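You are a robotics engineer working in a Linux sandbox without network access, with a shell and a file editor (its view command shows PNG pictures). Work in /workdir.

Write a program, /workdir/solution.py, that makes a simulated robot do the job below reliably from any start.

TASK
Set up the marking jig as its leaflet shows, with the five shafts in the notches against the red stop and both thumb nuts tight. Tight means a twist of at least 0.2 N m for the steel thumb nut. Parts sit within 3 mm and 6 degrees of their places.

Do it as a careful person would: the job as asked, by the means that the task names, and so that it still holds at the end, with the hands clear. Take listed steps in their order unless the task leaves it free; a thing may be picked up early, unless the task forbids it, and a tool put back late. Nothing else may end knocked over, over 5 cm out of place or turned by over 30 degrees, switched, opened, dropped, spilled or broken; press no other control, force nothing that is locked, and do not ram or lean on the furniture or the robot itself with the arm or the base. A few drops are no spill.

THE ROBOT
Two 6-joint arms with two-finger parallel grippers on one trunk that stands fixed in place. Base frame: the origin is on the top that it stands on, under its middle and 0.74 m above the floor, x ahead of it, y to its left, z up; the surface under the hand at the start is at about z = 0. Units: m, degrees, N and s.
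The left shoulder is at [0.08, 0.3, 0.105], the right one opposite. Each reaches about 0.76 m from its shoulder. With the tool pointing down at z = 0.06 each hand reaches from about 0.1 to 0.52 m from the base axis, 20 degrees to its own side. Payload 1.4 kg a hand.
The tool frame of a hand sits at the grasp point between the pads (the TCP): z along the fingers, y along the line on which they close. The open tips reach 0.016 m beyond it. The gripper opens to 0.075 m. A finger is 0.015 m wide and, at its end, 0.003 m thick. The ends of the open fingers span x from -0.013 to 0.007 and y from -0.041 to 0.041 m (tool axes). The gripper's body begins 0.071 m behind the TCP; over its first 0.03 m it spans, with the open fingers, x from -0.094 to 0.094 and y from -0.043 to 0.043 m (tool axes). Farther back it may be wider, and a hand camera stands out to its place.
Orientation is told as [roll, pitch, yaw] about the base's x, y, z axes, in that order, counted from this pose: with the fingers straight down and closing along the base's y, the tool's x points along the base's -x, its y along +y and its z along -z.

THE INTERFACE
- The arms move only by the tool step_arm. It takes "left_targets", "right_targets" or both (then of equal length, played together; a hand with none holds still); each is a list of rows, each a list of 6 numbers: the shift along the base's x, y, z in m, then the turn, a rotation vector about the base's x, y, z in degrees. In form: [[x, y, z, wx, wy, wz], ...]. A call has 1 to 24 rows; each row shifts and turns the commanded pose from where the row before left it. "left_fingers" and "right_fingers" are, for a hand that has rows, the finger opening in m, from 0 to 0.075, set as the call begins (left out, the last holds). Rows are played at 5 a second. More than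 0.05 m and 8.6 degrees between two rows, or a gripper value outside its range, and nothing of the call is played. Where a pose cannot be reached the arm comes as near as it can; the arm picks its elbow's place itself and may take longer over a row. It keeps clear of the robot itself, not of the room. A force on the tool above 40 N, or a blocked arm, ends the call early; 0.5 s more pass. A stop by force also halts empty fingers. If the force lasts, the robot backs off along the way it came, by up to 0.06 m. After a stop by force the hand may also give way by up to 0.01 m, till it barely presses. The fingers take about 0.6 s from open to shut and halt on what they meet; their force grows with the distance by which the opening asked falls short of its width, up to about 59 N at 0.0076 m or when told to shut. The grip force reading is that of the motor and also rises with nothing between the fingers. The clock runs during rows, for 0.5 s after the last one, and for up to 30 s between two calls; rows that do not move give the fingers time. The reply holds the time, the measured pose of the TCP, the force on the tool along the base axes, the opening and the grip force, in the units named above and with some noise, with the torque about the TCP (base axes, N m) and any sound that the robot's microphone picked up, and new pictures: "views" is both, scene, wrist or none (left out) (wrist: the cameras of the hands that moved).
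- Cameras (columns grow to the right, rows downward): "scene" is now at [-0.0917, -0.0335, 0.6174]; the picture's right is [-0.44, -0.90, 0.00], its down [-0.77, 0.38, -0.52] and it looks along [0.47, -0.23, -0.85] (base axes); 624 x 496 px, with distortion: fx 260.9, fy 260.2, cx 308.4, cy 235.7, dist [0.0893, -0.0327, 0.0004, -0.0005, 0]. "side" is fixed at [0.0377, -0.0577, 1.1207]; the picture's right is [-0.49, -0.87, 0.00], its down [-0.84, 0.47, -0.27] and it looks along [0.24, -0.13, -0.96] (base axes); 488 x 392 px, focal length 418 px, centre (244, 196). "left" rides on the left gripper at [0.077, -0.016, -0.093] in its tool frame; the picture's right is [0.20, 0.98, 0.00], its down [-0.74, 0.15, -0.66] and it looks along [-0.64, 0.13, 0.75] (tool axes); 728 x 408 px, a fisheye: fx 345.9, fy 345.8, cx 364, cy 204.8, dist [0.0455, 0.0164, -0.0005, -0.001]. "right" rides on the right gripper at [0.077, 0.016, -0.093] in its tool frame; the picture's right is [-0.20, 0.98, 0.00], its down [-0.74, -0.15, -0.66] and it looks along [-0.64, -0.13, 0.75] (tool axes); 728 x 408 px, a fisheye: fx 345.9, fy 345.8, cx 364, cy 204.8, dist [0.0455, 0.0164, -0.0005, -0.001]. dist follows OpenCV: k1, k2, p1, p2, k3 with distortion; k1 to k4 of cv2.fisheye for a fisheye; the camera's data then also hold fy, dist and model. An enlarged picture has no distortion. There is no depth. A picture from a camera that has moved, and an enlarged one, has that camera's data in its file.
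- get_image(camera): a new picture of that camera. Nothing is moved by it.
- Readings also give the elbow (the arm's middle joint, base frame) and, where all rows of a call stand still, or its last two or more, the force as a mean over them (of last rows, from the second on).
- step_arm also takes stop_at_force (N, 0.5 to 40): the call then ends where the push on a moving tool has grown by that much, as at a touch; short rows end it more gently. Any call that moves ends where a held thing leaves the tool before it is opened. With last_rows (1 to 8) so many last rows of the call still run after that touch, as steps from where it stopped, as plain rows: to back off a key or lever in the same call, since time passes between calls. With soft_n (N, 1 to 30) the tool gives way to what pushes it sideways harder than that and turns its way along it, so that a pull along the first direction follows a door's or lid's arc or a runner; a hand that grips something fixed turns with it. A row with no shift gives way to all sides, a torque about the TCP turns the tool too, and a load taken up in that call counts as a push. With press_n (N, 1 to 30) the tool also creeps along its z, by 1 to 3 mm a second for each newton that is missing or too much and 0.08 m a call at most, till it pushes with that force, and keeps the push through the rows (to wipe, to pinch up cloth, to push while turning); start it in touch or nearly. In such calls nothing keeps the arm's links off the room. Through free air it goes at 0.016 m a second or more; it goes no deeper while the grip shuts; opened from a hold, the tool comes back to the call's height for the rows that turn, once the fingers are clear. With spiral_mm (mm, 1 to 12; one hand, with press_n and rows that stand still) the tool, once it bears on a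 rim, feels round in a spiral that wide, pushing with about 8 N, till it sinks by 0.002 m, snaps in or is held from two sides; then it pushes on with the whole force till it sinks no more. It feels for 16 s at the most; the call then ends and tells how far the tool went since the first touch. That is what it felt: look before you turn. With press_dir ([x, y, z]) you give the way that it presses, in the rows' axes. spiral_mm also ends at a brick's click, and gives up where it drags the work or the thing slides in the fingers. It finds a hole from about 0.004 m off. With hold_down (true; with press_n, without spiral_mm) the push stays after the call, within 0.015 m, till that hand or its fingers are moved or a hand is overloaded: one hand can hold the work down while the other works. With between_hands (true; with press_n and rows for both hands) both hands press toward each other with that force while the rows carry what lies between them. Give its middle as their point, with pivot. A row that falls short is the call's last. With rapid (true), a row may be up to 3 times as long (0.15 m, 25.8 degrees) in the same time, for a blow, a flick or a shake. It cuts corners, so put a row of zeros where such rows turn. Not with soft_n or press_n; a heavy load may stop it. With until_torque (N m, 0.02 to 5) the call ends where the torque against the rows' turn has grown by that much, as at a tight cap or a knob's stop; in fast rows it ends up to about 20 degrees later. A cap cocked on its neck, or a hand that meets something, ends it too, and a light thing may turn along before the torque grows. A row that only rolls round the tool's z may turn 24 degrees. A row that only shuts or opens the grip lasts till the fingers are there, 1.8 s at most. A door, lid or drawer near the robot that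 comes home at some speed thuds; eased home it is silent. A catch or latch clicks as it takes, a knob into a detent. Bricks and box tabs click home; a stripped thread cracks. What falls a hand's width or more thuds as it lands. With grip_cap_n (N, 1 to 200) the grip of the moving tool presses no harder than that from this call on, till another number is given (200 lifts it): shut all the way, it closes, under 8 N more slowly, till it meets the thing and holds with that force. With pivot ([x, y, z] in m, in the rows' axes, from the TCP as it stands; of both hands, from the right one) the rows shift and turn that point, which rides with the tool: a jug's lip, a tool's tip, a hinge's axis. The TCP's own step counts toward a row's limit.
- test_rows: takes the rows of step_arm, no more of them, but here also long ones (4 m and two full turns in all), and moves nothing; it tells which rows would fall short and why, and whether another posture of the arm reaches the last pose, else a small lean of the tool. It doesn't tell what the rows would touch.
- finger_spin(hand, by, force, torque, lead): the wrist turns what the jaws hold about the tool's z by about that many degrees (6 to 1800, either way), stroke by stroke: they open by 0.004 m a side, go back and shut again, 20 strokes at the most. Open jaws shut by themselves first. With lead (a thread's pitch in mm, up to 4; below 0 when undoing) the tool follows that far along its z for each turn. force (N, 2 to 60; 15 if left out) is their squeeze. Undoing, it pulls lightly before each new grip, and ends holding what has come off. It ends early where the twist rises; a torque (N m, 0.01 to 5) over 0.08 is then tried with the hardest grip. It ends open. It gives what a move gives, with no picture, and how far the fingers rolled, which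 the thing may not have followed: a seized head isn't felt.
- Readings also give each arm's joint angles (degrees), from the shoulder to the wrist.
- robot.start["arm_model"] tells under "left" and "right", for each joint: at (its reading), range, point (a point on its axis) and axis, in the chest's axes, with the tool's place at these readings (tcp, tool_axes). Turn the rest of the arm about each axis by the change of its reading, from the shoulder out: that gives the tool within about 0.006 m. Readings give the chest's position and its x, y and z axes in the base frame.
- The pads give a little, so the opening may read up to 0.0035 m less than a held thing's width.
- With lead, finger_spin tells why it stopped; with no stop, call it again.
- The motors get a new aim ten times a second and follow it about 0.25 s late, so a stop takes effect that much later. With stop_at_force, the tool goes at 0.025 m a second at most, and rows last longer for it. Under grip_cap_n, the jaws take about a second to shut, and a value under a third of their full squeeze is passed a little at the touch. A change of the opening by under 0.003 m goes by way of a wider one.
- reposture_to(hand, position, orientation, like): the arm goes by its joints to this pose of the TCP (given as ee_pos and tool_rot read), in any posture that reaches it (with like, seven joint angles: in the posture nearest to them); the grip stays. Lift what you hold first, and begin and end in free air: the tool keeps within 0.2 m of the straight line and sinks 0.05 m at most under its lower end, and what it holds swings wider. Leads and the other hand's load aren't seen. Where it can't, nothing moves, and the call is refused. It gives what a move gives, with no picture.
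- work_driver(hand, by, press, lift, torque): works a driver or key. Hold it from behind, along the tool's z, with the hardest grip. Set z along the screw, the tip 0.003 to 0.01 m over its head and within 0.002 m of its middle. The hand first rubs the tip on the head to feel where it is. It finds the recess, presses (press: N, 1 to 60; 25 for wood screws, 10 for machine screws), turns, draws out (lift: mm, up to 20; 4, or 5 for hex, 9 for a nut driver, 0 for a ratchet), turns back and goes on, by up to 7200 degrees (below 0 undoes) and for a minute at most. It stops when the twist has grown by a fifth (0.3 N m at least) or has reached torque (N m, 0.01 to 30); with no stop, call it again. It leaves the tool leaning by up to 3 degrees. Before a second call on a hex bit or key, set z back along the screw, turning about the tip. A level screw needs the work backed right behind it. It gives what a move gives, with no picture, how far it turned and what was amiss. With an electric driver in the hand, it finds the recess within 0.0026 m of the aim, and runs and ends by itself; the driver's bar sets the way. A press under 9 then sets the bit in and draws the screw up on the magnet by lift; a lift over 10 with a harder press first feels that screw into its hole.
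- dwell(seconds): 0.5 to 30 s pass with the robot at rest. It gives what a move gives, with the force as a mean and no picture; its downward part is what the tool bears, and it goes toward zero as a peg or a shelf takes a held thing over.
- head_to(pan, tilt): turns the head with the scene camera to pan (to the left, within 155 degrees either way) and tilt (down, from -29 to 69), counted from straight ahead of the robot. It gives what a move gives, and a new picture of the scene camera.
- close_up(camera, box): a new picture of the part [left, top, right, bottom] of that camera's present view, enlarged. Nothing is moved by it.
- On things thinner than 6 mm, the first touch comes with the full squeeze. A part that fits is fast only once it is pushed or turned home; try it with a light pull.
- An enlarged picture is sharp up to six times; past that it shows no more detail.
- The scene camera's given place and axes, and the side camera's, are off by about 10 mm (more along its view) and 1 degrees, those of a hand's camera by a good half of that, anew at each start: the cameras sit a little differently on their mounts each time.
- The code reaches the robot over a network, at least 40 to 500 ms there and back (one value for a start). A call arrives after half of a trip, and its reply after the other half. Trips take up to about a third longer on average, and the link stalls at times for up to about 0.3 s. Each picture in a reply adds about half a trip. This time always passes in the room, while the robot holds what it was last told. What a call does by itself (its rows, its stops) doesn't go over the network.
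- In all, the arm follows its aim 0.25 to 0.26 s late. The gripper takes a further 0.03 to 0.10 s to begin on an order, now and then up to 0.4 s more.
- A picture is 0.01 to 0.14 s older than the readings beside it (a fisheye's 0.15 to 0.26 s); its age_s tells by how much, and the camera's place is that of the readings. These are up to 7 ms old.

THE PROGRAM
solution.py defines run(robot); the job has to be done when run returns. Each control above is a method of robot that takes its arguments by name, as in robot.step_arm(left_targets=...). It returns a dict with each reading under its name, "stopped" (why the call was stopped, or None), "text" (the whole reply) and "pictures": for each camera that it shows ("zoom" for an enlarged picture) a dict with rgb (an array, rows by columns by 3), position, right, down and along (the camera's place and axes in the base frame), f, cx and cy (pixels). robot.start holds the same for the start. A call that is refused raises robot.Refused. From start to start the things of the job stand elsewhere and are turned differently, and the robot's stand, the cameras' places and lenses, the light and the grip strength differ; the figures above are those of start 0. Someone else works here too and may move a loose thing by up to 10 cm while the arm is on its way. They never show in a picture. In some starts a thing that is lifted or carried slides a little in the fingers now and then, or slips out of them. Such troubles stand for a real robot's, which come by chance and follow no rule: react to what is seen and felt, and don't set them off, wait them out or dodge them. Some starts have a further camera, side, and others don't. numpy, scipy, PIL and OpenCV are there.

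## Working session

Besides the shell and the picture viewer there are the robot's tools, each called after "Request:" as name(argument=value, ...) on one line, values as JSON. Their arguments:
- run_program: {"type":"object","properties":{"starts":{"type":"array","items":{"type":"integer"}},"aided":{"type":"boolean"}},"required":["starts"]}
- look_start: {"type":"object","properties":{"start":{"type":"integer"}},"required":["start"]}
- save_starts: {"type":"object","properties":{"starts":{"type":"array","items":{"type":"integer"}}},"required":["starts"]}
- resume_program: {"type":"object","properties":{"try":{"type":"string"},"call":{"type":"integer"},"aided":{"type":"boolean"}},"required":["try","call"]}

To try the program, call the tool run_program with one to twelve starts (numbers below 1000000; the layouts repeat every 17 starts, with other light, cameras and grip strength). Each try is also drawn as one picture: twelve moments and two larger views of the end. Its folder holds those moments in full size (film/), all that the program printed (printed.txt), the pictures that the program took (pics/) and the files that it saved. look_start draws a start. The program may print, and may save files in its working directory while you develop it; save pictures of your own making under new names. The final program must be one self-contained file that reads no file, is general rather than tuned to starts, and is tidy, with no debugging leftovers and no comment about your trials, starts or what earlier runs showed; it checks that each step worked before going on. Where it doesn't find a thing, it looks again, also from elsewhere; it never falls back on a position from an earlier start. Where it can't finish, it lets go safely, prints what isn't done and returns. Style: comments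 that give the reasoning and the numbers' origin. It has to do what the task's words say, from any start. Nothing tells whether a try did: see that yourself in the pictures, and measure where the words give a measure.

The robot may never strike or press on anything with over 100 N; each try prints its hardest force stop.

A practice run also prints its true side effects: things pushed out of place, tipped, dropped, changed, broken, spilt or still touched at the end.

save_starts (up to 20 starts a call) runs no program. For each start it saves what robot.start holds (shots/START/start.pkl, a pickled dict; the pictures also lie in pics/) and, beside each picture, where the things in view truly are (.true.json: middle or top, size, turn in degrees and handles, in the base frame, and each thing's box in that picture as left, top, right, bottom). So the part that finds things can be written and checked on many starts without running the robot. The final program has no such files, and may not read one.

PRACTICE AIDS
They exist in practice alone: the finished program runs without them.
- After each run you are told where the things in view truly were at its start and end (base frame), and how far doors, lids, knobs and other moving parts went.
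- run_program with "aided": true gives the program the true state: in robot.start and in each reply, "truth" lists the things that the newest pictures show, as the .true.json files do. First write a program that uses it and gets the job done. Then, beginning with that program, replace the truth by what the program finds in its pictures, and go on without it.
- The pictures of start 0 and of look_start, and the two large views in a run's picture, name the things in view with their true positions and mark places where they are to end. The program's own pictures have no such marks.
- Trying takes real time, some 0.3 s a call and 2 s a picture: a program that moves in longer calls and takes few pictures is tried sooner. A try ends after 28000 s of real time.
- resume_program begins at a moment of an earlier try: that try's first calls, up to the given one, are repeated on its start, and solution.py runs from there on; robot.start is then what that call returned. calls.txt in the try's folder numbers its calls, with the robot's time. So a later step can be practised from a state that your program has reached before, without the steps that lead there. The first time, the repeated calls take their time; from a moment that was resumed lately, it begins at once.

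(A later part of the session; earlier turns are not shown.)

```bash
cd /workdir && cat src/k_job.py
```

```text
# ---------------------------------------------------------------------------
# The job.
# ---------------------------------------------------------------------------

def ends(kind, T):
    """The corners of a part at T; of a rod, which may turn about its axis, the two ends of that."""
    return apply(T, SHAPES[kind].hull * ([0, 0, 1] if kind in RODS else 1))


def nearest(part, T):
    """Of all poses in which part would be the same as at T, the one nearest to its own."""
    return max(T @ holds(part.kind)[2], key=lambda same: np.sum(same[:3, :3] * part.T[:3, :3]))


def misfit(part, T):
    """How far the part's ends are from where they are at T."""
    return np.linalg.norm(ends(part.kind, part.T) - ends(part.kind, nearest(part, T)), axis=1).max()


DOWNWARD = [0, 0, -1]


class Job:
    ATTEMPTS = 14    # for one seat; passing a part on or turning it over takes up to four
    TWIST = 0.42     # N m

    def __init__(self, robot):
        self.rig = Rig(robot)
        self.belief, self.bench = self.rig.belief, Bench(self.rig)
        self.pilot = Pilot(self.bench)
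        self.tight = set()        # the seats of the nuts that have borne the twist
        self.rehearsed = set()    # the hands that have seen the jig from near
        self.attempted = []       # the hands and tool poses of the present attempt
        self.surveyed = False     # whether that attempt began with a look over the whole bench

    # -- looking --

    def survey(self, pan=0, kinds=KINDS):
        self.pilot.fold(*self.rig.hands)
        view = self.rig.head.overview(pan)
        self.bench.survey(view, kinds)
        if pan == 0:
            self.bench.chart(view)

    def seek(self, kind):
        """Looks for a missing thing with the head, ahead and aside, then from above with the hands' cameras."""
        known = len(self.bench.all(kind))
        for pan in (0, -35, 35):
            self.survey(pan, ("plate", kind))
            if len(self.bench.all(kind)) > known:
                return
        for hand, swivel, reach in itertools.product(self.rig.hands, range(-70, 71, 35), (0.2, 0.36)):
            tool = pose(hand.arm.base) @ turned(2, swivel * DEG) @ pose((reach, 0, 0.12)) @ DOWN
            if self.bench.terrain().room(apply(tool, hand_points(40)), 25).min() > 25 * MM:
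                self.pilot.travel(hand, tool, 0, WIDE)
                picture = hand.picture()
                self.bench.orient(View(picture, hand, hand.mount), None)
                self.bench.discover(Overview([picture], hand, hand.mount @ inverse(camera_pose(picture))), kind)
                if len(self.bench.all(kind)) > known:
                    return
        raise Trouble(f"no {kind} is in sight")

    def look(self, hand, target=None, identify=False):
        """A picture by the hand's camera. It tells where the hand is, and how the held part lies in it."""
        view, part = hand.view(), hand.held
        if part:
            self.feel(hand, part)
            if identify and part.kind == "nut":
                self.bench.identify(view, part)
            self.belief.loosen(part, spread((0.3, 0.05, 0.5), (0.2, 1, 0.2)))
            # It slips in the plane of the pads, and mostly downward.
            slip = spread((1.2, 0.3, 1.2), (0.5, 5, 0.5), hand.T[:3, :3]) + spread((0, 0, 4), 0)
            seen = self.bench.sight(view, part, 0.45, slip)
            if seen.support < 0.45 and seen.count > 60 and self.bench.sight(view, part, 0.45, 9 * slip).support < 0.45:
                raise Trouble(f"the {part.kind} is not seen in the fingers")
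        if not self.bench.orient(view, target):
            raise Trouble("the things under the hand are not as they were")
        return view

    def shows(self, view, thing, drift, jump):
        """Whether view shows the thing, give or take its usual drift or a rare jump."""
        self.belief.rehang(thing, thing.parent, drift)
        return self.bench.sight(view, thing, 0.45, jump).support >= 0.45

    def look_at_jig(self, hand):
        plate = self.bench.plate
        view = self.look(hand, plate)
        if not self.shows(view, plate, spread(0.3, 0.1), spread((6, 6, 0.5), (0.2, 0.2, 3))):
            raise Trouble("the plate is not where it was")
        return view

    def look_at(self, hand, part):
        view = self.look(hand, part)
        if part.kind == "nut":
            self.bench.identify(view, part)
        if not self.shows(view, part, spread((1.2, 1.2, 0.3), (0.4, 0.4, 1)), spread((8, 8, 1.5), (4, 4, 10))):
            self.bench.disbelieve(part)
            raise Trouble(f"the {part.kind} is not where it was")

    @staticmethod
    def feel(hand, part):
        """The pads give by up to 3.5 mm."""
        if not -4.5 < hand.width / MM - girth(part) < 2.5:
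            raise Trouble(f"the fingers are {hand.width / MM:.0f} mm apart on the {part.kind}")

    # -- taking and setting down --

    def approach(self, hand, part, grip):
        """Brings the open hand to 25 mm over its grip. False if the looks on the way call for another grip."""
        planned = part.T @ grip
        self.pilot.travel(hand, planned, 0.08, opening_for(part))
        for near in (False, True):
            if near:
                hand.play(hand.rows([raised(hand, part.T @ grip, 25 * MM)]) + [STILL])
            self.look_at(hand, part)
            changed = np.linalg.norm(twist_to(planned, part.T @ grip)[3:]) > 15 * DEG
            if changed or not near and self.bench.stale and not self.surveyed:
                return False
        return Planner(self.bench, part).fits(hand, part.T @ grip, 20 * MM)

    def grasp(self, hand, part, tool):
        hand.settle(tool, 1.5 * MM)
        hand.grip(0)
        try:
            self.feel(hand, part)
        except Trouble:
            self.withdraw(hand, hand.width + 2 * GAP * MM)
            raise

    @staticmethod
    def withdraw(hand, opening):
        hand.grip(opening)
        hand.forget(1, 1.5 * hand.SLACK)
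        hand.play(hand.rows(plumb(hand, hand.T, 0, 35 * MM)[1:], 0.6) + [STILL])

    def fast(self, hand):
        """Whether a light pull leaves the held part where it is; else the hand ends some 10 mm higher.

        The arm pulls with about 0.4 N for each mm that it is sent on, half that when the hand leans, and
        the long parts weigh 4 N. At the end of a joint's range it does not rise either, but does not pull.
        """
        start, sent = hand.T[2, 3], 0
        for pull in (20 * MM if hand.held.kind in RODS else 30 * MM, 15 * MM):
            pulls, sent = self.lower(hand, -pull)[hand.name + "_ft_force"][2] < -4, sent + pull
            if hand.T[2, 3] - start > 3.5 * MM:
                return False
            if pulls:
                break
        self.lower(hand, sent - 4 * MM)
        return pulls

    def lift(self, hand):
        """Lifts the held part by 25 mm, unless it is fast where it is."""
        part, goal = hand.held, hand.tool(raised(hand, hand.T, 25 * MM))
        if self.fast(hand):
            self.let_go(hand)
            for seat in SEATS:
                if seat.kind == part.kind == "nut" and misfit(part, self.bench.plate.T @ seat.T) < 12 * MM:
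                    self.put_on_stud(part, seat)
            raise Trouble(f"the {part.kind} does not come away")
        hand.settle(goal, 4 * MM)

    def pick(self, hand, part, grip):
        hand.settle(shifted(part.T @ grip, 25 * MM * Z), 3 * MM)
        self.grasp(hand, part, part.T @ grip)
        self.belief.rehang(part, hand, spread((0.3, 1.2, 0.3), (1.5, 1, 1), hand.T[:3, :3]))
        hand.held = part
        # What rises within 8 cm of a turret's axis, or 11 cm beside it, is caught. So it is drawn out first.
        for turret in self.bench.turrets:
            offsets = (apply(part.T, part.shape.skin(6 * MM)) - turret.T[:3, 3]) * [1, 1, 0]
            out = min(offsets - offsets.clip(-30 * MM, 30 * MM) * Y, key=np.linalg.norm)
            if np.linalg.norm(out) < 90 * MM and not self.bench.on_plate(part):
                hand.slide(shifted(hand.T, 100 * MM * unit(out) - out + 10 * MM * Z), 0.25)
        self.lift(hand)
        hand.forget(1, 1.5 * hand.SLACK)
        if part.kind == "dowel":    # over the board it is easily mistaken for the hole it has left
            self.feel(hand, part)
        else:
            self.look(hand, identify=True)

    def let_go(self, hand):
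        part, hand.held = hand.held, None
        self.belief.rehang(part, None, spread(0.7, 1))
        self.withdraw(hand, max(opening_for(part), hand.width + GAP * MM))

    def set_down(self, leg):
        hand, part = leg.hand, leg.part
        self.pilot.travel(hand, leg.goal @ inverse(part.local), 0.05)
        self.look(hand)
        hand.settle(shifted(leg.goal, 8 * MM * Z) @ inverse(part.local), MM)
        self.lower(hand, (10 if part.kind in RODS else 14) * MM)    # the arm gives way to the weight
        self.let_go(hand)
        part.T = leg.topple @ nearest(part, leg.goal)
        self.look_at(hand, part)

    # -- fitting --

    def hover(self, hand, local):
        """Brings the held part to this pose in the plate's frame.

        Friction leaves it about 1 mm off, by chance, so it takes tries.
        """
        part = hand.held
        for tolerance in (None, 2, None, 0.8, 0.8, 1, 1, 1.3, 1.3, 1.6):
            goal = self.bench.plate.T @ local
            off = np.linalg.norm((ends(part.kind, part.T) - ends(part.kind, goal)) * [1, 1, 0.4], axis=1).max() / MM
            if tolerance is None:
                self.look_at_jig(hand)
            elif off > 8 and 1 <= tolerance < 2:
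                raise Trouble(f"the {part.kind} is held up over the jig")
            elif off > tolerance:
                hand.slide(goal @ inverse(part.local))

    @staticmethod
    def lower(hand, depth):
        return hand.slide(shifted(hand.T, -depth * Z), 0.25)

    @staticmethod
    def press(hand, force, **options):
        hand.play([STILL] * 4, press_n=force, press_dir=DOWNWARD, **options)

    def bring(self, hand, local, rise):
        """Carries the held part to rise over a pose in the plate's frame."""
        part, plate = hand.held, self.bench.plate
        self.pilot.travel(hand, plate.T @ local @ inverse(part.local), rise + 0.035)
        self.hover(hand, shifted(local, rise * Z))
        if not Planner(self.bench, part).fits(hand, plate.T @ local @ inverse(part.local), 0):
            raise Trouble(f"the {part.kind} does not fit as it lies in the fingers")

    def insert(self, hand, local, seat):
        """Sets the held part into its holes or onto its pins, as far down as local."""
        part, plate = hand.held, self.bench.plate
        early = local[2, 3] - seat.T[2, 3]
        travel = seat.travel * MM - early

        def height():
            return (inverse(plate.T) @ part.T)[2, 3] - local[2, 3]

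        def height_when_in():
            """A camera leaves doubt along its line of sight; what is in its holes is not off sideways."""
            off, doubt = part.at - (plate.T @ local)[:3, 3], self.belief.between(part, plate)
            return height() - doubt[2, :2] @ np.linalg.solve(doubt[:2, :2] + (0.4 * MM) ** 2 * np.eye(2), off[:2])

        self.bring(hand, local, travel + 4 * MM)
        for _ in range(3):
            self.lower(hand, min(height() + 2 * MM, 13 * MM))
            for options in ({"force": 6}, {"force": 10, "spiral_mm": 4}):
                if height() > travel - 4 * MM:
                    self.press(hand, **options)
            if height() < travel - 4 * MM:
                if height() > 2 * MM:
                    self.lower(hand, height())
                if early > 5 * MM:
                    return
                for force in (5, 14):
                    self.press(hand, force)
                    hand.forget(1, 2 * hand.SLACK)    # the push bends the arm
                    self.look_at_jig(hand)
                    if height_when_in() < 2.5 * MM:
                        return
            hand.relax()
            hand.settle(shifted(hand.T, (travel + 8 * MM - height()) * Z), 3 * MM)
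            self.hover(hand, shifted(local, (travel + 4 * MM) * Z))
        raise Trouble(f"the {part.kind} does not go home")

    def lay(self, hand, local):
        """Lays the held shaft into its notches. It meets the stop just before, since friction in
        the notches would hold it against the soft arm."""
        toward = self.bench.plate.T[:3, 1]
        self.bring(hand, shifted(local, -6 * MM * Y), 6 * MM)
        hand.slide(shifted(hand.T, -3 * MM * Z), 0.15)
        # Sent 3 mm too far, the arm pushes with about 1 N; more would tilt the stop on its dowels.
        gap = ((self.bench.plate.T @ local)[:3, 3] - hand.held.at) @ toward
        hand.slide(shifted(hand.T, (gap + 3 * MM) * toward), 0.15)
        hand.slide(shifted(hand.T, -6 * MM * Z), 0.15)

    def sits(self, part, seat):
        """Takes the part as fitted if it is seen well within the task's 3 mm of its seat.

        A shaft has to reach the stop too, which has a millimetre of play on its dowels.
        """
        plate = self.bench.plate
        short = part.kind == "shaft" and apply(inverse(plate.T), part.at)[1] < seat.T[1, 3] - 1.5 * MM
        if part.kind != "nut" and misfit(part, plate.T @ seat.T) < 2.5 * MM and not short:
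            self.belief.rehang(part, plate, spread(0.1, 0.1))
            part.seat = seat
        return bool(part.seat)

    def confirm(self, hand, part, seat):
        """Looks at a part that was let go in its seat. There it can only be a little off, or too high."""
        plate = self.bench.plate
        part.parent, part.T = plate, nearest(part, plate.T @ seat.T)
        self.belief.enrol(part, spread(0.1, 0.1))
        drift = spread((0.7, 2 if part.kind == "shaft" else 0.7, 2), 0.7, plate.T[:3, :3])
        if not self.shows(self.look(hand, part), part, drift, spread(3, 4)):
            self.bench.remove(part)
            raise Trouble(f"the {part.kind} is not in its seat")
        self.sits(part, seat)

    # -- the thumb nuts --

    def swing(self, hand, seat, angle, **options):
        """Turns the tool about the seat's stud; below 0 is clockwise."""
        stud = self.bench.plate.T @ seat.T
        count = int(abs(angle) / (7.9 * DEG)) + 1
        tools = stud @ turned(2, np.linspace(0, angle, count + 1)[1:]) @ inverse(stud) @ hand.T
        return hand.play(hand.rows([hand.aim(T) for T in tools], 1.15) + [STILL], **options)

    def start_nut(self, hand, local, seat):
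        """Sets the held nut on the tip of its stud and turns it a little, till the thread holds it."""
        nut, rise = hand.held, (seat.travel + 4) * MM
        self.bring(hand, local, rise)
        for options in ({}, {}, {"spiral_mm": 3}, {}, {"spiral_mm": 4}):
            self.lower(hand, 7 * MM)
            self.press(hand, 3, **options)
            self.swing(hand, seat, -30 * DEG, press_n=3, press_dir=DOWNWARD)
            if self.fast(hand):
                self.let_go(hand)
                self.put_on_stud(nut, seat)
                return
            self.lower(hand, -8 * MM)
            self.swing(hand, seat, 30 * DEG)
            self.hover(hand, shifted(local, rise * Z))
        raise Trouble("the nut does not catch its thread")

    def put_on_stud(self, nut, seat):
        nut.seat, nut.parent, nut.local = seat, self.bench.plate, shifted(seat.T, seat.travel * MM * Z)
        self.belief.enrol(nut, spread((0.1, 0.1, 1), 0.1))

    def wring(self, hand, seat, angle):
        """Turns the nut on in small steps, and returns the twist that it is read to bear.

        Up to 0.15 N m of that is the joints' friction, so TWIST leaves room over the task's 0.2. The pads
        slip round a tight nut at about as much, and would creep off it in a longer stroke.
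        """
        twists = [0]
        while np.mean(twists[-2:]) < self.TWIST and 6 * DEG * len(twists) <= min(angle, 45 * DEG):
            twists.append(self.swing(hand, seat, -6 * DEG)[hand.name + "_ft_torque"][2])
        return np.mean(twists[-2:])

    def tighten(self, nut, seat):
        """Runs the nut down stroke by stroke. The strokes go round the stud, so the hand may lean."""
        hand, grip, angle = Planner(self.bench, nut).stroke(nut.T)

        def height():
            """Over its seat, by a new look."""
            if not self.shows(self.look_at_jig(hand), nut, spread((0.02, 0.02, 1), 0.02), spread((0.3, 0.3, 3), 0.3)):
                raise Trouble("the nut is not seen on its stud")
            return nut.local[2, 3] - seat.T[2, 3]

        self.attempted += [(hand, nut.T @ grip)]
        self.pilot.travel(hand, nut.T @ grip, 0.06, opening_for(nut))
        height()
        hand.play(hand.rows([raised(hand, nut.T @ grip, 25 * MM)]) + [STILL])
        left, snug = height(), nut.local[2, 3] - seat.T[2, 3] < 0.5 * MM
        for done in np.arange(0, 9 * 360 * DEG, angle):    # the thread is six turns long
            self.grasp(hand, nut, nut.T @ grip)
            start, twist = hand.T, 0
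            if snug:
                twist = self.wring(hand, seat, angle)
                snug = twist > 0.25
            else:
                snug = bool(self.swing(hand, seat, -angle, until_torque=0.3)["stopped"])
            hand.grip(opening_for(nut))
            if twist >= self.TWIST and left < 2.5 * MM:
                self.tight.add(seat)
                break
            self.swing(hand, seat, np.linalg.norm(twist_to(hand.T, start)[3:]))
            left = height()
            if done > 3 * 360 * DEG and left > (seat.travel - 1) * MM:
                nut.seat = None    # it never caught, and is to be set on anew
                break
            if twist >= self.TWIST and left >= 2.5 * MM:
                raise Trouble("the nut binds before it is down")
        self.withdraw(hand, opening_for(nut))

    # -- the order of things --

    def plan(self, seat):
        """The next leg: of a part for this seat, or of one that is in the way."""
        bench, home = self.bench, self.bench.plate.T @ seat.T
        if not any(part.kind == seat.kind for part in bench.loose):
            self.seek(seat.kind)
        wanted = [part for part in bench.loose if part.kind == seat.kind]
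        strays = [part for part in bench.loose if bench.on_plate(part)]
        there = [part for part in wanted if misfit(part, home) < 10 * MM]
        waiting = [part for part in strays if part in wanted and any(
            other.kind == part.kind and misfit(part, bench.plate.T @ other.T) < 10 * MM for other in SEATS)]
        fallen = [part for part in strays if part not in waiting]
        neighbours = [other for other in bench.loose if any(
            other is not part and part.shape.distance(apply(inverse(part.T) @ other.T, other.shape.skin(4 * MM))).min()
            < 30 * MM for part in wanted)]
        for parts, goal in (([part for part in fallen if part not in wanted], None), (there, seat),
                            ([part for part in fallen if part in wanted], seat),
                            ([part for part in wanted if part not in waiting], seat),
                            ([other for part in wanted for other in bench.burdens(part)], None),
                            (neighbours, None)):
            planners = [Planner(bench, part) for part in parts if not bench.burdens(part)]
            legs = [planner.direct(goal) for planner in planners if goal]
            if all(leg.cost > Planner.LEG + 0.8 for leg in legs):
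                legs += [planner.roundabout(goal) for planner in planners]
            if any(leg.cost < np.inf for leg in legs):
                return min(legs, key=lambda leg: leg.cost)
        if bench.embolden(wanted):
            return self.plan(seat)
        raise Trouble(f"no hand can get at a {seat.kind}")

    def carry_out(self, leg, seat):
        hand, part = leg.hand, leg.part
        local = inverse(self.bench.plate.T) @ leg.goal
        if leg.topple is None and hand not in self.rehearsed:
            # Till a hand has been there, its joints' offsets leave it open whether it reaches the seat.
            self.rehearsed.add(hand)
            self.pilot.travel(hand, leg.goal @ leg.grip, 0.07, opening_for(part))
            self.look_at_jig(hand)
            return
        self.attempted += [(hand, part.T @ leg.grip)]
        if not self.approach(hand, part, leg.grip) or part.kind == seat.kind and self.sits(part, seat):
            return
        self.pick(hand, part, leg.grip)
        self.attempted += [(hand, leg.goal @ leg.grip)]
        if leg.topple is not None:
            self.set_down(leg)
        elif part.kind == "nut":
            self.start_nut(hand, local, seat)
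        else:
            if part.kind == "shaft":
                self.lay(hand, local)
            else:
                self.insert(hand, local, seat)
            self.let_go(hand)
            self.confirm(hand, part, seat)

    def unload(self, hand):
        """Puts down whatever the hand still holds, however that has come to lie in the fingers."""
        part = hand.held
        with contextlib.suppress(Trouble):    # if the part has fallen out, the robot tells that by a stop
            hand.grip(0)
        if hand.width < 2 * MM:
            hand.held = None
            self.bench.remove(part)
            return
        self.lift(hand)
        leg = Planner(self.bench, part).aside(hand)
        self.pilot.travel(hand, leg.goal @ leg.grip, 0.04)
        if not self.bench.orient(hand.view(), None):
            raise Trouble("the free place is not as it was")
        # A long part may hang askew. The pads bear 0.4 N m, so 8 N on its end turn it flat.
        hand.play([STILL] * 24, press_n=2 if part.kind in RODS else 8, press_dir=DOWNWARD)
        self.let_go(hand)
        self.bench.remove(part)

    def free_hands(self):
        for hand in self.rig.hands:
            try:
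                hand.relax()
                if hand.held:
                    self.unload(hand)
            except Trouble:
                if hand.held:
                    self.survey()
                    self.unload(hand)
        self.pilot.fold(*self.rig.hands)

    def recover(self):
        """Frees the hands and looks at everything anew."""
        self.free_hands()
        for hand in self.rig.hands:
            if hand.mount is hand.nominal and not hand.calibrate():
                self.pilot.travel(hand, hand.tool(DRAWN_IN), 0)
                if not hand.calibrate():
                    raise Trouble(f"the {hand.name} camera does not see its fingers")
        self.survey()
        if not self.bench.all("plate"):
            self.seek("plate")
        self.bench.stale = False

    def occupant(self, seat):
        return next((part for part in self.bench.things if part.seat == seat), None)

    def undone(self, seats=SEATS):
        return [seat for seat in seats if not self.occupant(seat) or seat.kind == "nut" and seat not in self.tight]

    def fill(self, seats):
        """Works at the first seat that is not done, till all are or one has had all its attempts."""
        attempts = collections.Counter()
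        while self.undone(seats) and attempts[seat := self.undone(seats)[0]] < self.ATTEMPTS:
            attempts[seat] += 1
            self.attempted, self.surveyed = [], self.bench.stale
            try:
                if self.bench.stale:
                    self.recover()
                if self.occupant(seat):
                    self.tighten(self.occupant(seat), seat)
                else:
                    self.carry_out(self.plan(seat), seat)
            except SETBACKS as trouble:
                print(f"At the {seat.kind}: {trouble}.")
                self.bench.failures += self.attempted[-1:]
                self.bench.stale = True
        return not self.undone(seats)

    def work(self):
        if self.fill([seat for seat in SEATS if seat.kind not in ("bar", "nut")]):
            for shaft in self.bench.all("shaft"):    # one may have been nudged as the next was laid
                shaft.seat = None
            if self.fill(SEATS):
                self.tight.remove(SEATS[-2])    # the second nut may have eased the first
                self.fill(SEATS)

    def finish(self):
        """Leaves the hands empty and clear, and tells what is not done."""
        try:
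            self.free_hands()
        except SETBACKS as trouble:
            print(f"While clearing the hands: {trouble}.")
        for kind, count in collections.Counter(seat.kind for seat in self.undone()).items():
            print(f"Not done: {count} x {kind}.")
        if not self.undone():
            print("The jig is set up and both nuts are tight.")
```

```bash
cd /workdir && cat src/i_plan.py src/j_move.py src/z_run.py
```

```text
# ---------------------------------------------------------------------------
# Planning: which hand takes a part, how, and whether it has to be put down on
# the way, to turn it over or to pass it to the other hand.
# ---------------------------------------------------------------------------

DEEP, TIP = (-1, 8), (1, 12)
GRIPS = {    # the point of the part (x, z) that is held, the point of the pad (x, z) on it, the cost
    "dowel": [((0, 10), DEEP, 0), ((0, 12), TIP, 0.4), ((0, 10), (1, 13.5), 1), ((0, 10), (-2, 14), 1.2)],
    "sleeve": [((0, 7), DEEP, 0), ((0, 5), (-1, 9.5), 0.1), ((0, 7), TIP, 0.5)],
    "nut": [((0, 4), (0, 9), 0), ((0, 3), (0, 11.5), 0.3), ((0, 2), (3, 11.5), 0.5), ((0, 2), (-2, 12), 0.5)],
    "shaft": [((0, along), pad, (along / 30) ** 2 + cost) for along in (0, 12, 24, 36)
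              for pad, cost in (((1, 11.5), 0), ((1, 13), 0.3), ((-2, 13.5), 0.7))],
    # A long part that is held off its middle tries to turn in the pads.
    "stop": [((along, 3), DEEP, (along / 25) ** 2) for along in (0, -15, 15, -30, 30)],
    "rail": [((along, height), DEEP, (along / 25) ** 2 + 0.1 * (height + 0.5))
             for along in (0, -16, 16, -32, 32) for height in (-0.5, 2.5)],
    "bar": [((along, height), (1, 11.5), (along / 25) ** 2 + 0.3 * height)
            for along in (0, -15, 15, -30, 30) for height in (0, 2)],
}
GAP = 5    # mm between a pad and the part, as the fingers come and go


def girth(part):
    """The part's width between the pads, in mm. A long one that has fallen on its side is taken by its height."""
    sideways = abs(part.local[1, 2] if isinstance(part.parent, Hand) else part.T[2, 1]) > 0.7
    return round(np.ptp(part.shape.hull[:, 2 if sideways and part.kind not in RODS else 1]) / MM)


def opening_for(part):
    return (girth(part) + 2 * GAP) * MM


@functools.cache
def holds(kind):
    """The tool's poses in a part's frame, their costs, and the turns that leave the part as it is."""
    poses, costs = [], []
    for angle, ((x, z), (u, w), cost) in itertools.product(np.arange(-180, 180, 7.5), GRIPS[kind]):
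        T = pose((x * MM, 0, z * MM)) @ turned(1, angle * DEG) @ DOWN @ pose((-u * MM, 0, -w * MM))
        points = apply(inverse(T), SHAPES[kind].skin(6 * MM))
        if min(SHAPES[name].distance(points).min() for name in ("palm", "camera")) > 3 * MM:
            poses.append(T)
            costs.append(cost)
    turns = turned(2, np.arange(0, 360, 15 if kind in RODS else 180) * DEG)
    if kind not in ("nut", "rail", "bar"):
        turns = np.concatenate([turns, turns @ turned(0, np.pi)])
    return np.array(poses), np.array(costs), turns


@functools.cache
def hand_points(opening):
    return np.vstack([fingers_shape(opening).skin(5 * MM), SHAPES["palm"].skin(16 * MM),
                      SHAPES["camera"].skin(16 * MM), SHAPES["wrist"].skin(45 * MM)])


def levelled(kind, T):
    """A rod is the same after any turn about its axis: this turns its y level."""
    return T @ turned(2, np.arctan2(T[2, 1], T[2, 0])) if kind in RODS else T


class Leg(NamedTuple):
    cost: float
    hand: Hand
    part: Body
    grip: np.ndarray      # the tool's pose in the part's frame
    goal: np.ndarray      # the part's pose when it is let go
    topple: np.ndarray    # how it then moves by itself on the bench; None if the goal is its seat


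def sweeps(costs):
    """From the costs at each heading (the last axis but one), the worst on clockwise strokes of 0 to 12 headings."""
    return np.maximum.accumulate([np.roll(costs, steps, -2) for steps in range(13)])


class Planner:
    LEG = 2.0    # what one more leg costs, where a lean of 40 degrees costs 1

    def __init__(self, bench, part):
        self.bench, self.part, self.kind, self.hands = bench, part, part.kind, bench.rig.hands
        self.terrain = bench.terrain(part)
        # A long part that has fallen over is first stood on its end. If it lies on its side, it is
        # held for that as though it were rolled upright.
        upright = (part.T @ holds(self.kind)[2])[:, 2, 2].max() > 0.7
        self.fallen = not (upright or self.kind in RODS or part.parent)
        self.sideways = self.fallen and abs(part.T[2, 1]) > 0.7
        self.roll = turned(0, np.pi / 2 * self.sideways)

    def rate(self, hand, tools, rise):
        """The cost of each pose of the tool; it must be reached from rise above."""
        costs, width = np.full(len(tools), np.inf), girth(self.part)
        # The fingers come straight down, so they must close nearly level. A long part may stand on its end.
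        lean = (54 if self.kind in RODS else 84) * DEG
        some = np.flatnonzero((tools[:, 2, 2] < -np.cos(lean)) & (np.abs(tools[:, 2, 1]) < np.sin(18 * DEG)))
        q = hand.posture(tools[some])
        leeway = np.minimum(hand.leeway(tools[some]), hand.leeway(shifted(tools[some], rise * Z))).min(1)
        costs[some] = ((np.arccos(-tools[some, 2, 2].clip(-1, 1)) / (40 * DEG)) ** 2 + 8 * tools[some, 2, 1] ** 2
                       + 0.6 * np.maximum(1 - leeway / (8 * DEG), 0) ** 2 + 0.05 * q[:, 5] ** 2)
        # Swivelled inward by over 80 degrees, the arm gets so near the mast that the robot often halts it.
        costs[some] += np.maximum(-np.sign(hand.arm.base[1]) * q[:, 0] / DEG - 78, 0) ** 2 / 100
        costs[some[leeway < 0]] = np.inf
        # What went wrong once may have been chance. The oftener it did, the more another way is sought.
        costs += 0.25 * sum((np.linalg.norm(tools[:, :3, 3] - T[:3, 3], axis=1) < 25 * MM)
                            & ((tools[:, :3, :3] * T[:3, :3]).sum((1, 2)) > 1 + 2 * np.cos(25 * DEG))
                            for which, T in self.bench.failures if which is hand) ** 2
        corners = np.vstack([fingers_shape(width).hull, SHAPES["palm"].hull, SHAPES["camera"].hull])
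        some = np.flatnonzero(costs < np.inf)
        costs[some[self.terrain.room(apply(tools[some], corners), 2).min(1) < -0.5 * MM]] = np.inf
        some = np.flatnonzero(costs < np.inf)
        points = apply(tools[some], hand_points(width + 2 * GAP))
        # As a last resort the tips may graze what lies under them, since the arm is soft.
        for margin, height, cost in ((12, 0.9, 0.2), (6, 0.9, 0.8), (2, 0.9, 3), (2, -0.5, np.inf)):
            tight = self.terrain.room(points, margin).min(1) < height * MM
            some, points = some[tight], points[tight]
            costs[some] += cost
        return costs

    def fits(self, hand, tool, rise):
        """Whether a pose of the tool that has changed a little since it was planned will still do."""
        points = apply(tool, hand_points(girth(self.part) + GAP))
        leeway = hand.leeway(np.array([tool, shifted(tool, rise * Z)])).min()
        return leeway > -3 * DEG and self.terrain.room(points, -1).min() > -MM

    def table(self, T, rise):
        """The tool's poses on a part at T, by heading and hold, and their costs for each hand."""
        poses, _, turns = holds(self.kind)
        tools = levelled(self.kind, T) @ turns[:, None] @ poses
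        return tools, np.array([self.rate(hand, tools.reshape(-1, 4, 4), rise).reshape(tools.shape[:2])
                                for hand in self.hands])

    def options(self, T, rise, turning=False):
        """For each hand and hold, the least cost of holding the part at T, and the tool's pose for that."""
        tools, costs = self.table(T, rise)
        if turning:
            costs = sweeps(costs)[2]
        return costs.min(1), tools[costs.argmin(1), np.arange(tools.shape[1])]

    def stroke(self, T):
        """The hand, its grip and the angle for turning a nut at T."""
        tools, costs = self.table(T, 0)
        # The shorter a stroke, the more of them it takes.
        costs = sweeps(costs + holds(self.kind)[1])[1:] + 6 / np.arange(1, 13)[:, None, None, None]
        best = np.unravel_index(costs.argmin(), costs.shape)
        if costs[best] == np.inf:
            raise Trouble("no hand can turn the nut")
        return self.hands[best[1]], inverse(T) @ tools[best[2:]], (best[0] + 1) * 15 * DEG

    def spots(self):
        """Free places on the bench: two for both hands and two for each."""
        terrain = self.bench.terrain()
        spots = np.array([(x, y, 0) for x in np.arange(0.1, 0.5, 0.01) for y in np.arange(-0.5, 0.5, 0.01)])
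        radii = np.array([np.linalg.norm(spots - hand.arm.base, axis=1) for hand in self.hands])
        awkward = np.maximum(np.abs(radii - 0.33) - 0.1, 0)
        # The fingers want 7 cm of bare bench around them, a leaning wrist 20 cm to what is tall.
        bare, open_ = (terrain.away(height)[tuple(terrain.cells(spots))] * MM for height in (0, 150))
        room, chosen = np.minimum(bare, 0.07) + 0.3 * np.minimum(open_, 0.2), []
        for merit in (room - awkward.max(0), room - awkward[0], room - awkward[1]) * 2:
            for spot in chosen:
                merit = np.where(np.linalg.norm(spots - spot, axis=1) < 0.06, -1, merit)
            chosen.append(spots[merit.argmax()])
        return chosen

    def stations(self):
        """Poses in which the part may be let go on the bench, each with that in which it ends."""
        shape, found = self.part.shape, []
        rests = RESTS.get(self.kind, [(0, 0), (90, 90), (-90, -90)] if self.fallen else [(0, 0)])
        for spot, (tilt, ends) in itertools.product(self.spots(), rests):
            round_ = self.kind in RODS and tilt % 180 == 0
            for heading in [0] if round_ else range(0, 360 if self.kind == "nut" else 180, 30):
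                pair = [turned(2, heading * DEG) @ turned(1, angle * DEG) for angle in (tilt, ends)]
                pair = [shifted(T, spot - apply(T, shape.hull)[:, 2].min() * Z) for T in pair]
                if self.terrain.room(apply(pair[0], shape.skin(6 * MM)), 12).min() > -MM:
                    found.append(pair)
        return found

    def picks(self):
        return self.options(self.part.T @ self.roll, 25 * MM)

    def arrival(self, seat):
        """As options, at the seat. Fitting is finer work than taking, so what is awkward there counts more.

        If need be, a sleeve is let go some mm early and slides down the rest of its stud.
        """
        costs, tools = np.inf, 0
        for early in (0, 15, 30) if seat.kind == "sleeve" else (0,):
            T = shifted(self.bench.plate.T @ seat.T, early * MM * Z)
            rates, poses = self.options(T, (seat.travel + 8 - early) * MM, seat.kind == "nut")
            rates = 1.5 * rates + early / 7
            costs, tools = np.minimum(rates, costs), np.where((rates <= costs)[..., None, None], poses, tools)
        return costs, tools

    def leg(self, drops, onward, topples):
        """The best first leg to one of drops, from where it costs onward to the end."""
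        totals = self.picks[0] + holds(self.kind)[1] + np.array([costs for costs, _ in drops]) + onward[:, None, None]
        drop, side, hold = np.unravel_index(totals.argmin(), totals.shape)
        grip = inverse(self.part.T) @ self.picks[1][side, hold]
        goal = drops[drop][1][side, hold] @ inverse(grip)
        return Leg(totals.min(), self.hands[side], self.part, grip, goal, topples[drop])

    def direct(self, seat):
        return self.leg([self.arrival(seat)], np.array([np.inf if self.sideways else 0]), [None])

    def roundabout(self, seat=None):
        """The first leg of the cheapest way over up to three stations; with no seat, of the way to any."""
        if self.picks[0].min() == np.inf or not self.stations:
            return Leg(np.inf, None, self.part, None, None, None)
        drops, onward = [self.options(T, 15 * MM) for T, _ in self.stations], np.zeros(len(self.stations))
        stays = [np.allclose(T, ends) for T, ends in self.stations]
        drops = [(costs + 0.5 * (not stay), tools) for (costs, tools), stay in zip(drops, stays)]    # else it may roll
        if seat:
            again = np.array([drop[0] if stay else self.options(ends, 25 * MM)[0] for drop, stay, (_, ends)
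                              in zip(drops, stays, self.stations)]) + holds(self.kind)[1] + self.LEG
            between = np.array([(again + costs).min((1, 2)) for costs, _ in drops]).T
            onward = (again + self.arrival(seat)[0]).min((1, 2))
            for _ in range(2):
                onward = np.minimum(onward, (between + onward).min(1))
        if self.sideways:
            drops = [self.options(T @ self.roll, 40 * MM) for T, _ in self.stations]
        return self.leg(drops, onward, [ends @ inverse(T) for T, ends in self.stations])

    def aside(self, hand):
        """The leg that puts down what hand holds, however it has come to lie in the fingers."""
        grip, legs = inverse(self.part.local), []
        for T, ends in self.stations:
            goals = T @ holds(self.kind)[2]
            costs = self.rate(hand, goals @ grip, 15 * MM)
            legs.append(Leg(costs.min(), hand, self.part, grip, goals[costs.argmin()], ends @ inverse(T)))
        # Failing all else, it goes down as it hangs.
        spot = min(self.spots(), key=lambda spot: abs(np.linalg.norm(spot - hand.arm.base) - 0.33))
        tool = shifted(turned(2, np.arctan2(*(spot - hand.arm.base)[1::-1])) @ DOWN, spot)
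        depth = max(-apply(tool @ self.part.local, self.part.shape.hull)[:, 2].min(), 18 * MM)
        legs.append(Leg(1e3, hand, self.part, grip, shifted(tool, depth * Z) @ self.part.local, np.eye(4)))
        return min(legs, key=lambda leg: leg.cost)


# The tilts at which a rod may be let go, and at which it then ends. A sleeve rights itself from 30 degrees. A nut's
# centre of mass lies 2.5 mm toward its head: it rights itself from 32, and from under 118 falls onto hub and rim.
RESTS = {"dowel": [(0, 0), (90, 90)], "sleeve": [(0, 0), (18, 0), (90, 90)], "shaft": [(90, 90)],
         "nut": [(0, 0), (18, 0), (104, 58), (180, 180)]}


# ---------------------------------------------------------------------------
# Getting about. One arm works at a time; the other is folded up out of the
# head's view.
# ---------------------------------------------------------------------------

FOLDED = np.array([0, -54, 102, 22, 0, 0]) * DEG
DRAWN_IN = np.array([0, -20, 110, 60, 0, 0]) * DEG    # the hand near its shoulder, a quarter of a metre up


def swivelled(posture, q):
    return np.r_[q[0], posture[1:5], q[5]]


def raised(hand, T, rise):
    """The posture with the tool rise over T. Higher up, the wrist's range makes it lean outward."""
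    wrist = (apply(T, WRIST) - hand.arm.base) * [1, 1, 0]
    out, nearest = unit(wrist), min(np.linalg.norm(wrist), 0.2)
    for lean in np.arange(0, 80, 2) * DEG:
        leaning = twisted(T, np.r_[rise * Z - 0.03 * lean * out, lean * np.cross(out, Z)])
        # The wrist must keep off the swivel's axis, or the arm would swing round.
        leaning = shifted(leaning, max(nearest - (apply(leaning, WRIST) - hand.arm.base) @ out, 0) * out)
        if hand.leeway(leaning)[:4].min() > -2 * DEG:
            break
    return hand.aim(leaning).clip(LOWEST - 3 * DEG, HIGHEST + [0, 0, 0, 3 * DEG, 0, DEG])


def plumb(hand, T, low, high):
    """The postures on the way from low over T to high over it."""
    return [raised(hand, T, rise) for rise in np.linspace(low, high, int(abs(high - low) / 0.025) + 2)]


class Pilot:
    def __init__(self, bench):
        self.bench, self.rig = bench, bench.rig

    @staticmethod
    def outline(hand):
        """Points all over the hand and what it holds, in the tool's frame."""
        points = hand_points(10 * int(hand.width / MM / 10 + 1))
        return np.vstack([points, apply(hand.held.local, hand.held.shape.skin(6 * MM))]) if hand.held else points

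    def safest(self, hand, ways):
        """The first of ways that is clear, else the clearest. Each is a way up, across and down.

        Till the hand has seen the bench it keeps farther off.
        """
        doubt = hand.motion(hand.T[:3, 3])[:3]
        margins = (3, 12 if np.trace(doubt @ self.rig.belief.P @ doubt.T) < (12 * MM) ** 2 else 25)
        terrain, rated = self.bench.terrain(), []
        for up, across, down in ways:
            postures = np.vstack([np.linspace(a, b, int(np.abs(b - a).max() / (2 * DEG)) + 2)
                                  for a, b in itertools.pairwise(up[-1:] + across + down[:1])])
            links = hand.stand @ np.array(hand.arm.links(postures + hand.errors[:6]))
            points = np.hstack([apply(links[-1], self.outline(hand)), apply(links[2], SHAPES["elbow"].hull)])
            risks = [(terrain.room(points, margin).min(1) < margin * MM).sum() for margin in margins]
            rated.append((risks, up[1:] + across + down))
            if not any(risks):
                break
        return hand.rows(min(rated, key=lambda way: way[0])[1])

    def climb(self, hand, T, height):
        """How far the tool must rise from T for its lowest point to be at height."""
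        return max(height - apply(T, self.outline(hand))[:, 2].min(), 0)

    def travel(self, hand, T, rise, opening=None):
        """Up, across at the lowest height that is clear, and down to rise over T."""
        def ways():
            for height in np.arange(0.04, 0.2, 0.02):
                up = plumb(hand, hand.T, 0, self.climb(hand, hand.T, height))
                down = plumb(hand, T, max(self.climb(hand, T, height), rise), rise)
                yield up, [], down
            for posture in (DRAWN_IN, FOLDED):
                yield up, [swivelled(posture, q) for q in (up[-1], down[0])], down

        self.fold(*[other for other in self.rig.hands if other is not hand])
        if self.folded(hand):
            self.rig.play({hand: hand.rows([DRAWN_IN])}, opening)
        self.rig.play({hand: self.safest(hand, ways()) + [STILL]}, opening)
        hand.strain[:] = 0
        if np.linalg.norm(hand.T[:3, 3] - hand.tool(raised(hand, T, rise))[:3, 3]) > 35 * MM:
            raise Trouble(f"the {hand.name} hand did not get there")

    @staticmethod
    def folded(hand):
        return np.abs(hand.q - FOLDED).max() < 12 * DEG

    def fold(self, *hands):
        def ways(hand):
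            for posture, height in itertools.product((DRAWN_IN, FOLDED), np.arange(0.06, 0.2, 0.02)):
                up = plumb(hand, hand.T, 0, self.climb(hand, hand.T, height))
                yield up, [swivelled(posture, up[-1])], [posture, FOLDED]

        rows = {hand: self.safest(hand, ways(hand)) for hand in hands if not self.folded(hand)}
        if rows:
            self.rig.play(rows)
        for hand in rows:
            hand.strain[:] = 0
            if not self.folded(hand):    # it has stuck where it keeps clear of itself, so it goes by its joints
                hand.reposture(DRAWN_IN)
                self.rig.play({hand: hand.rows([FOLDED])})


def run(robot):
    job = Job(robot)
    job.work()
    job.finish()
```

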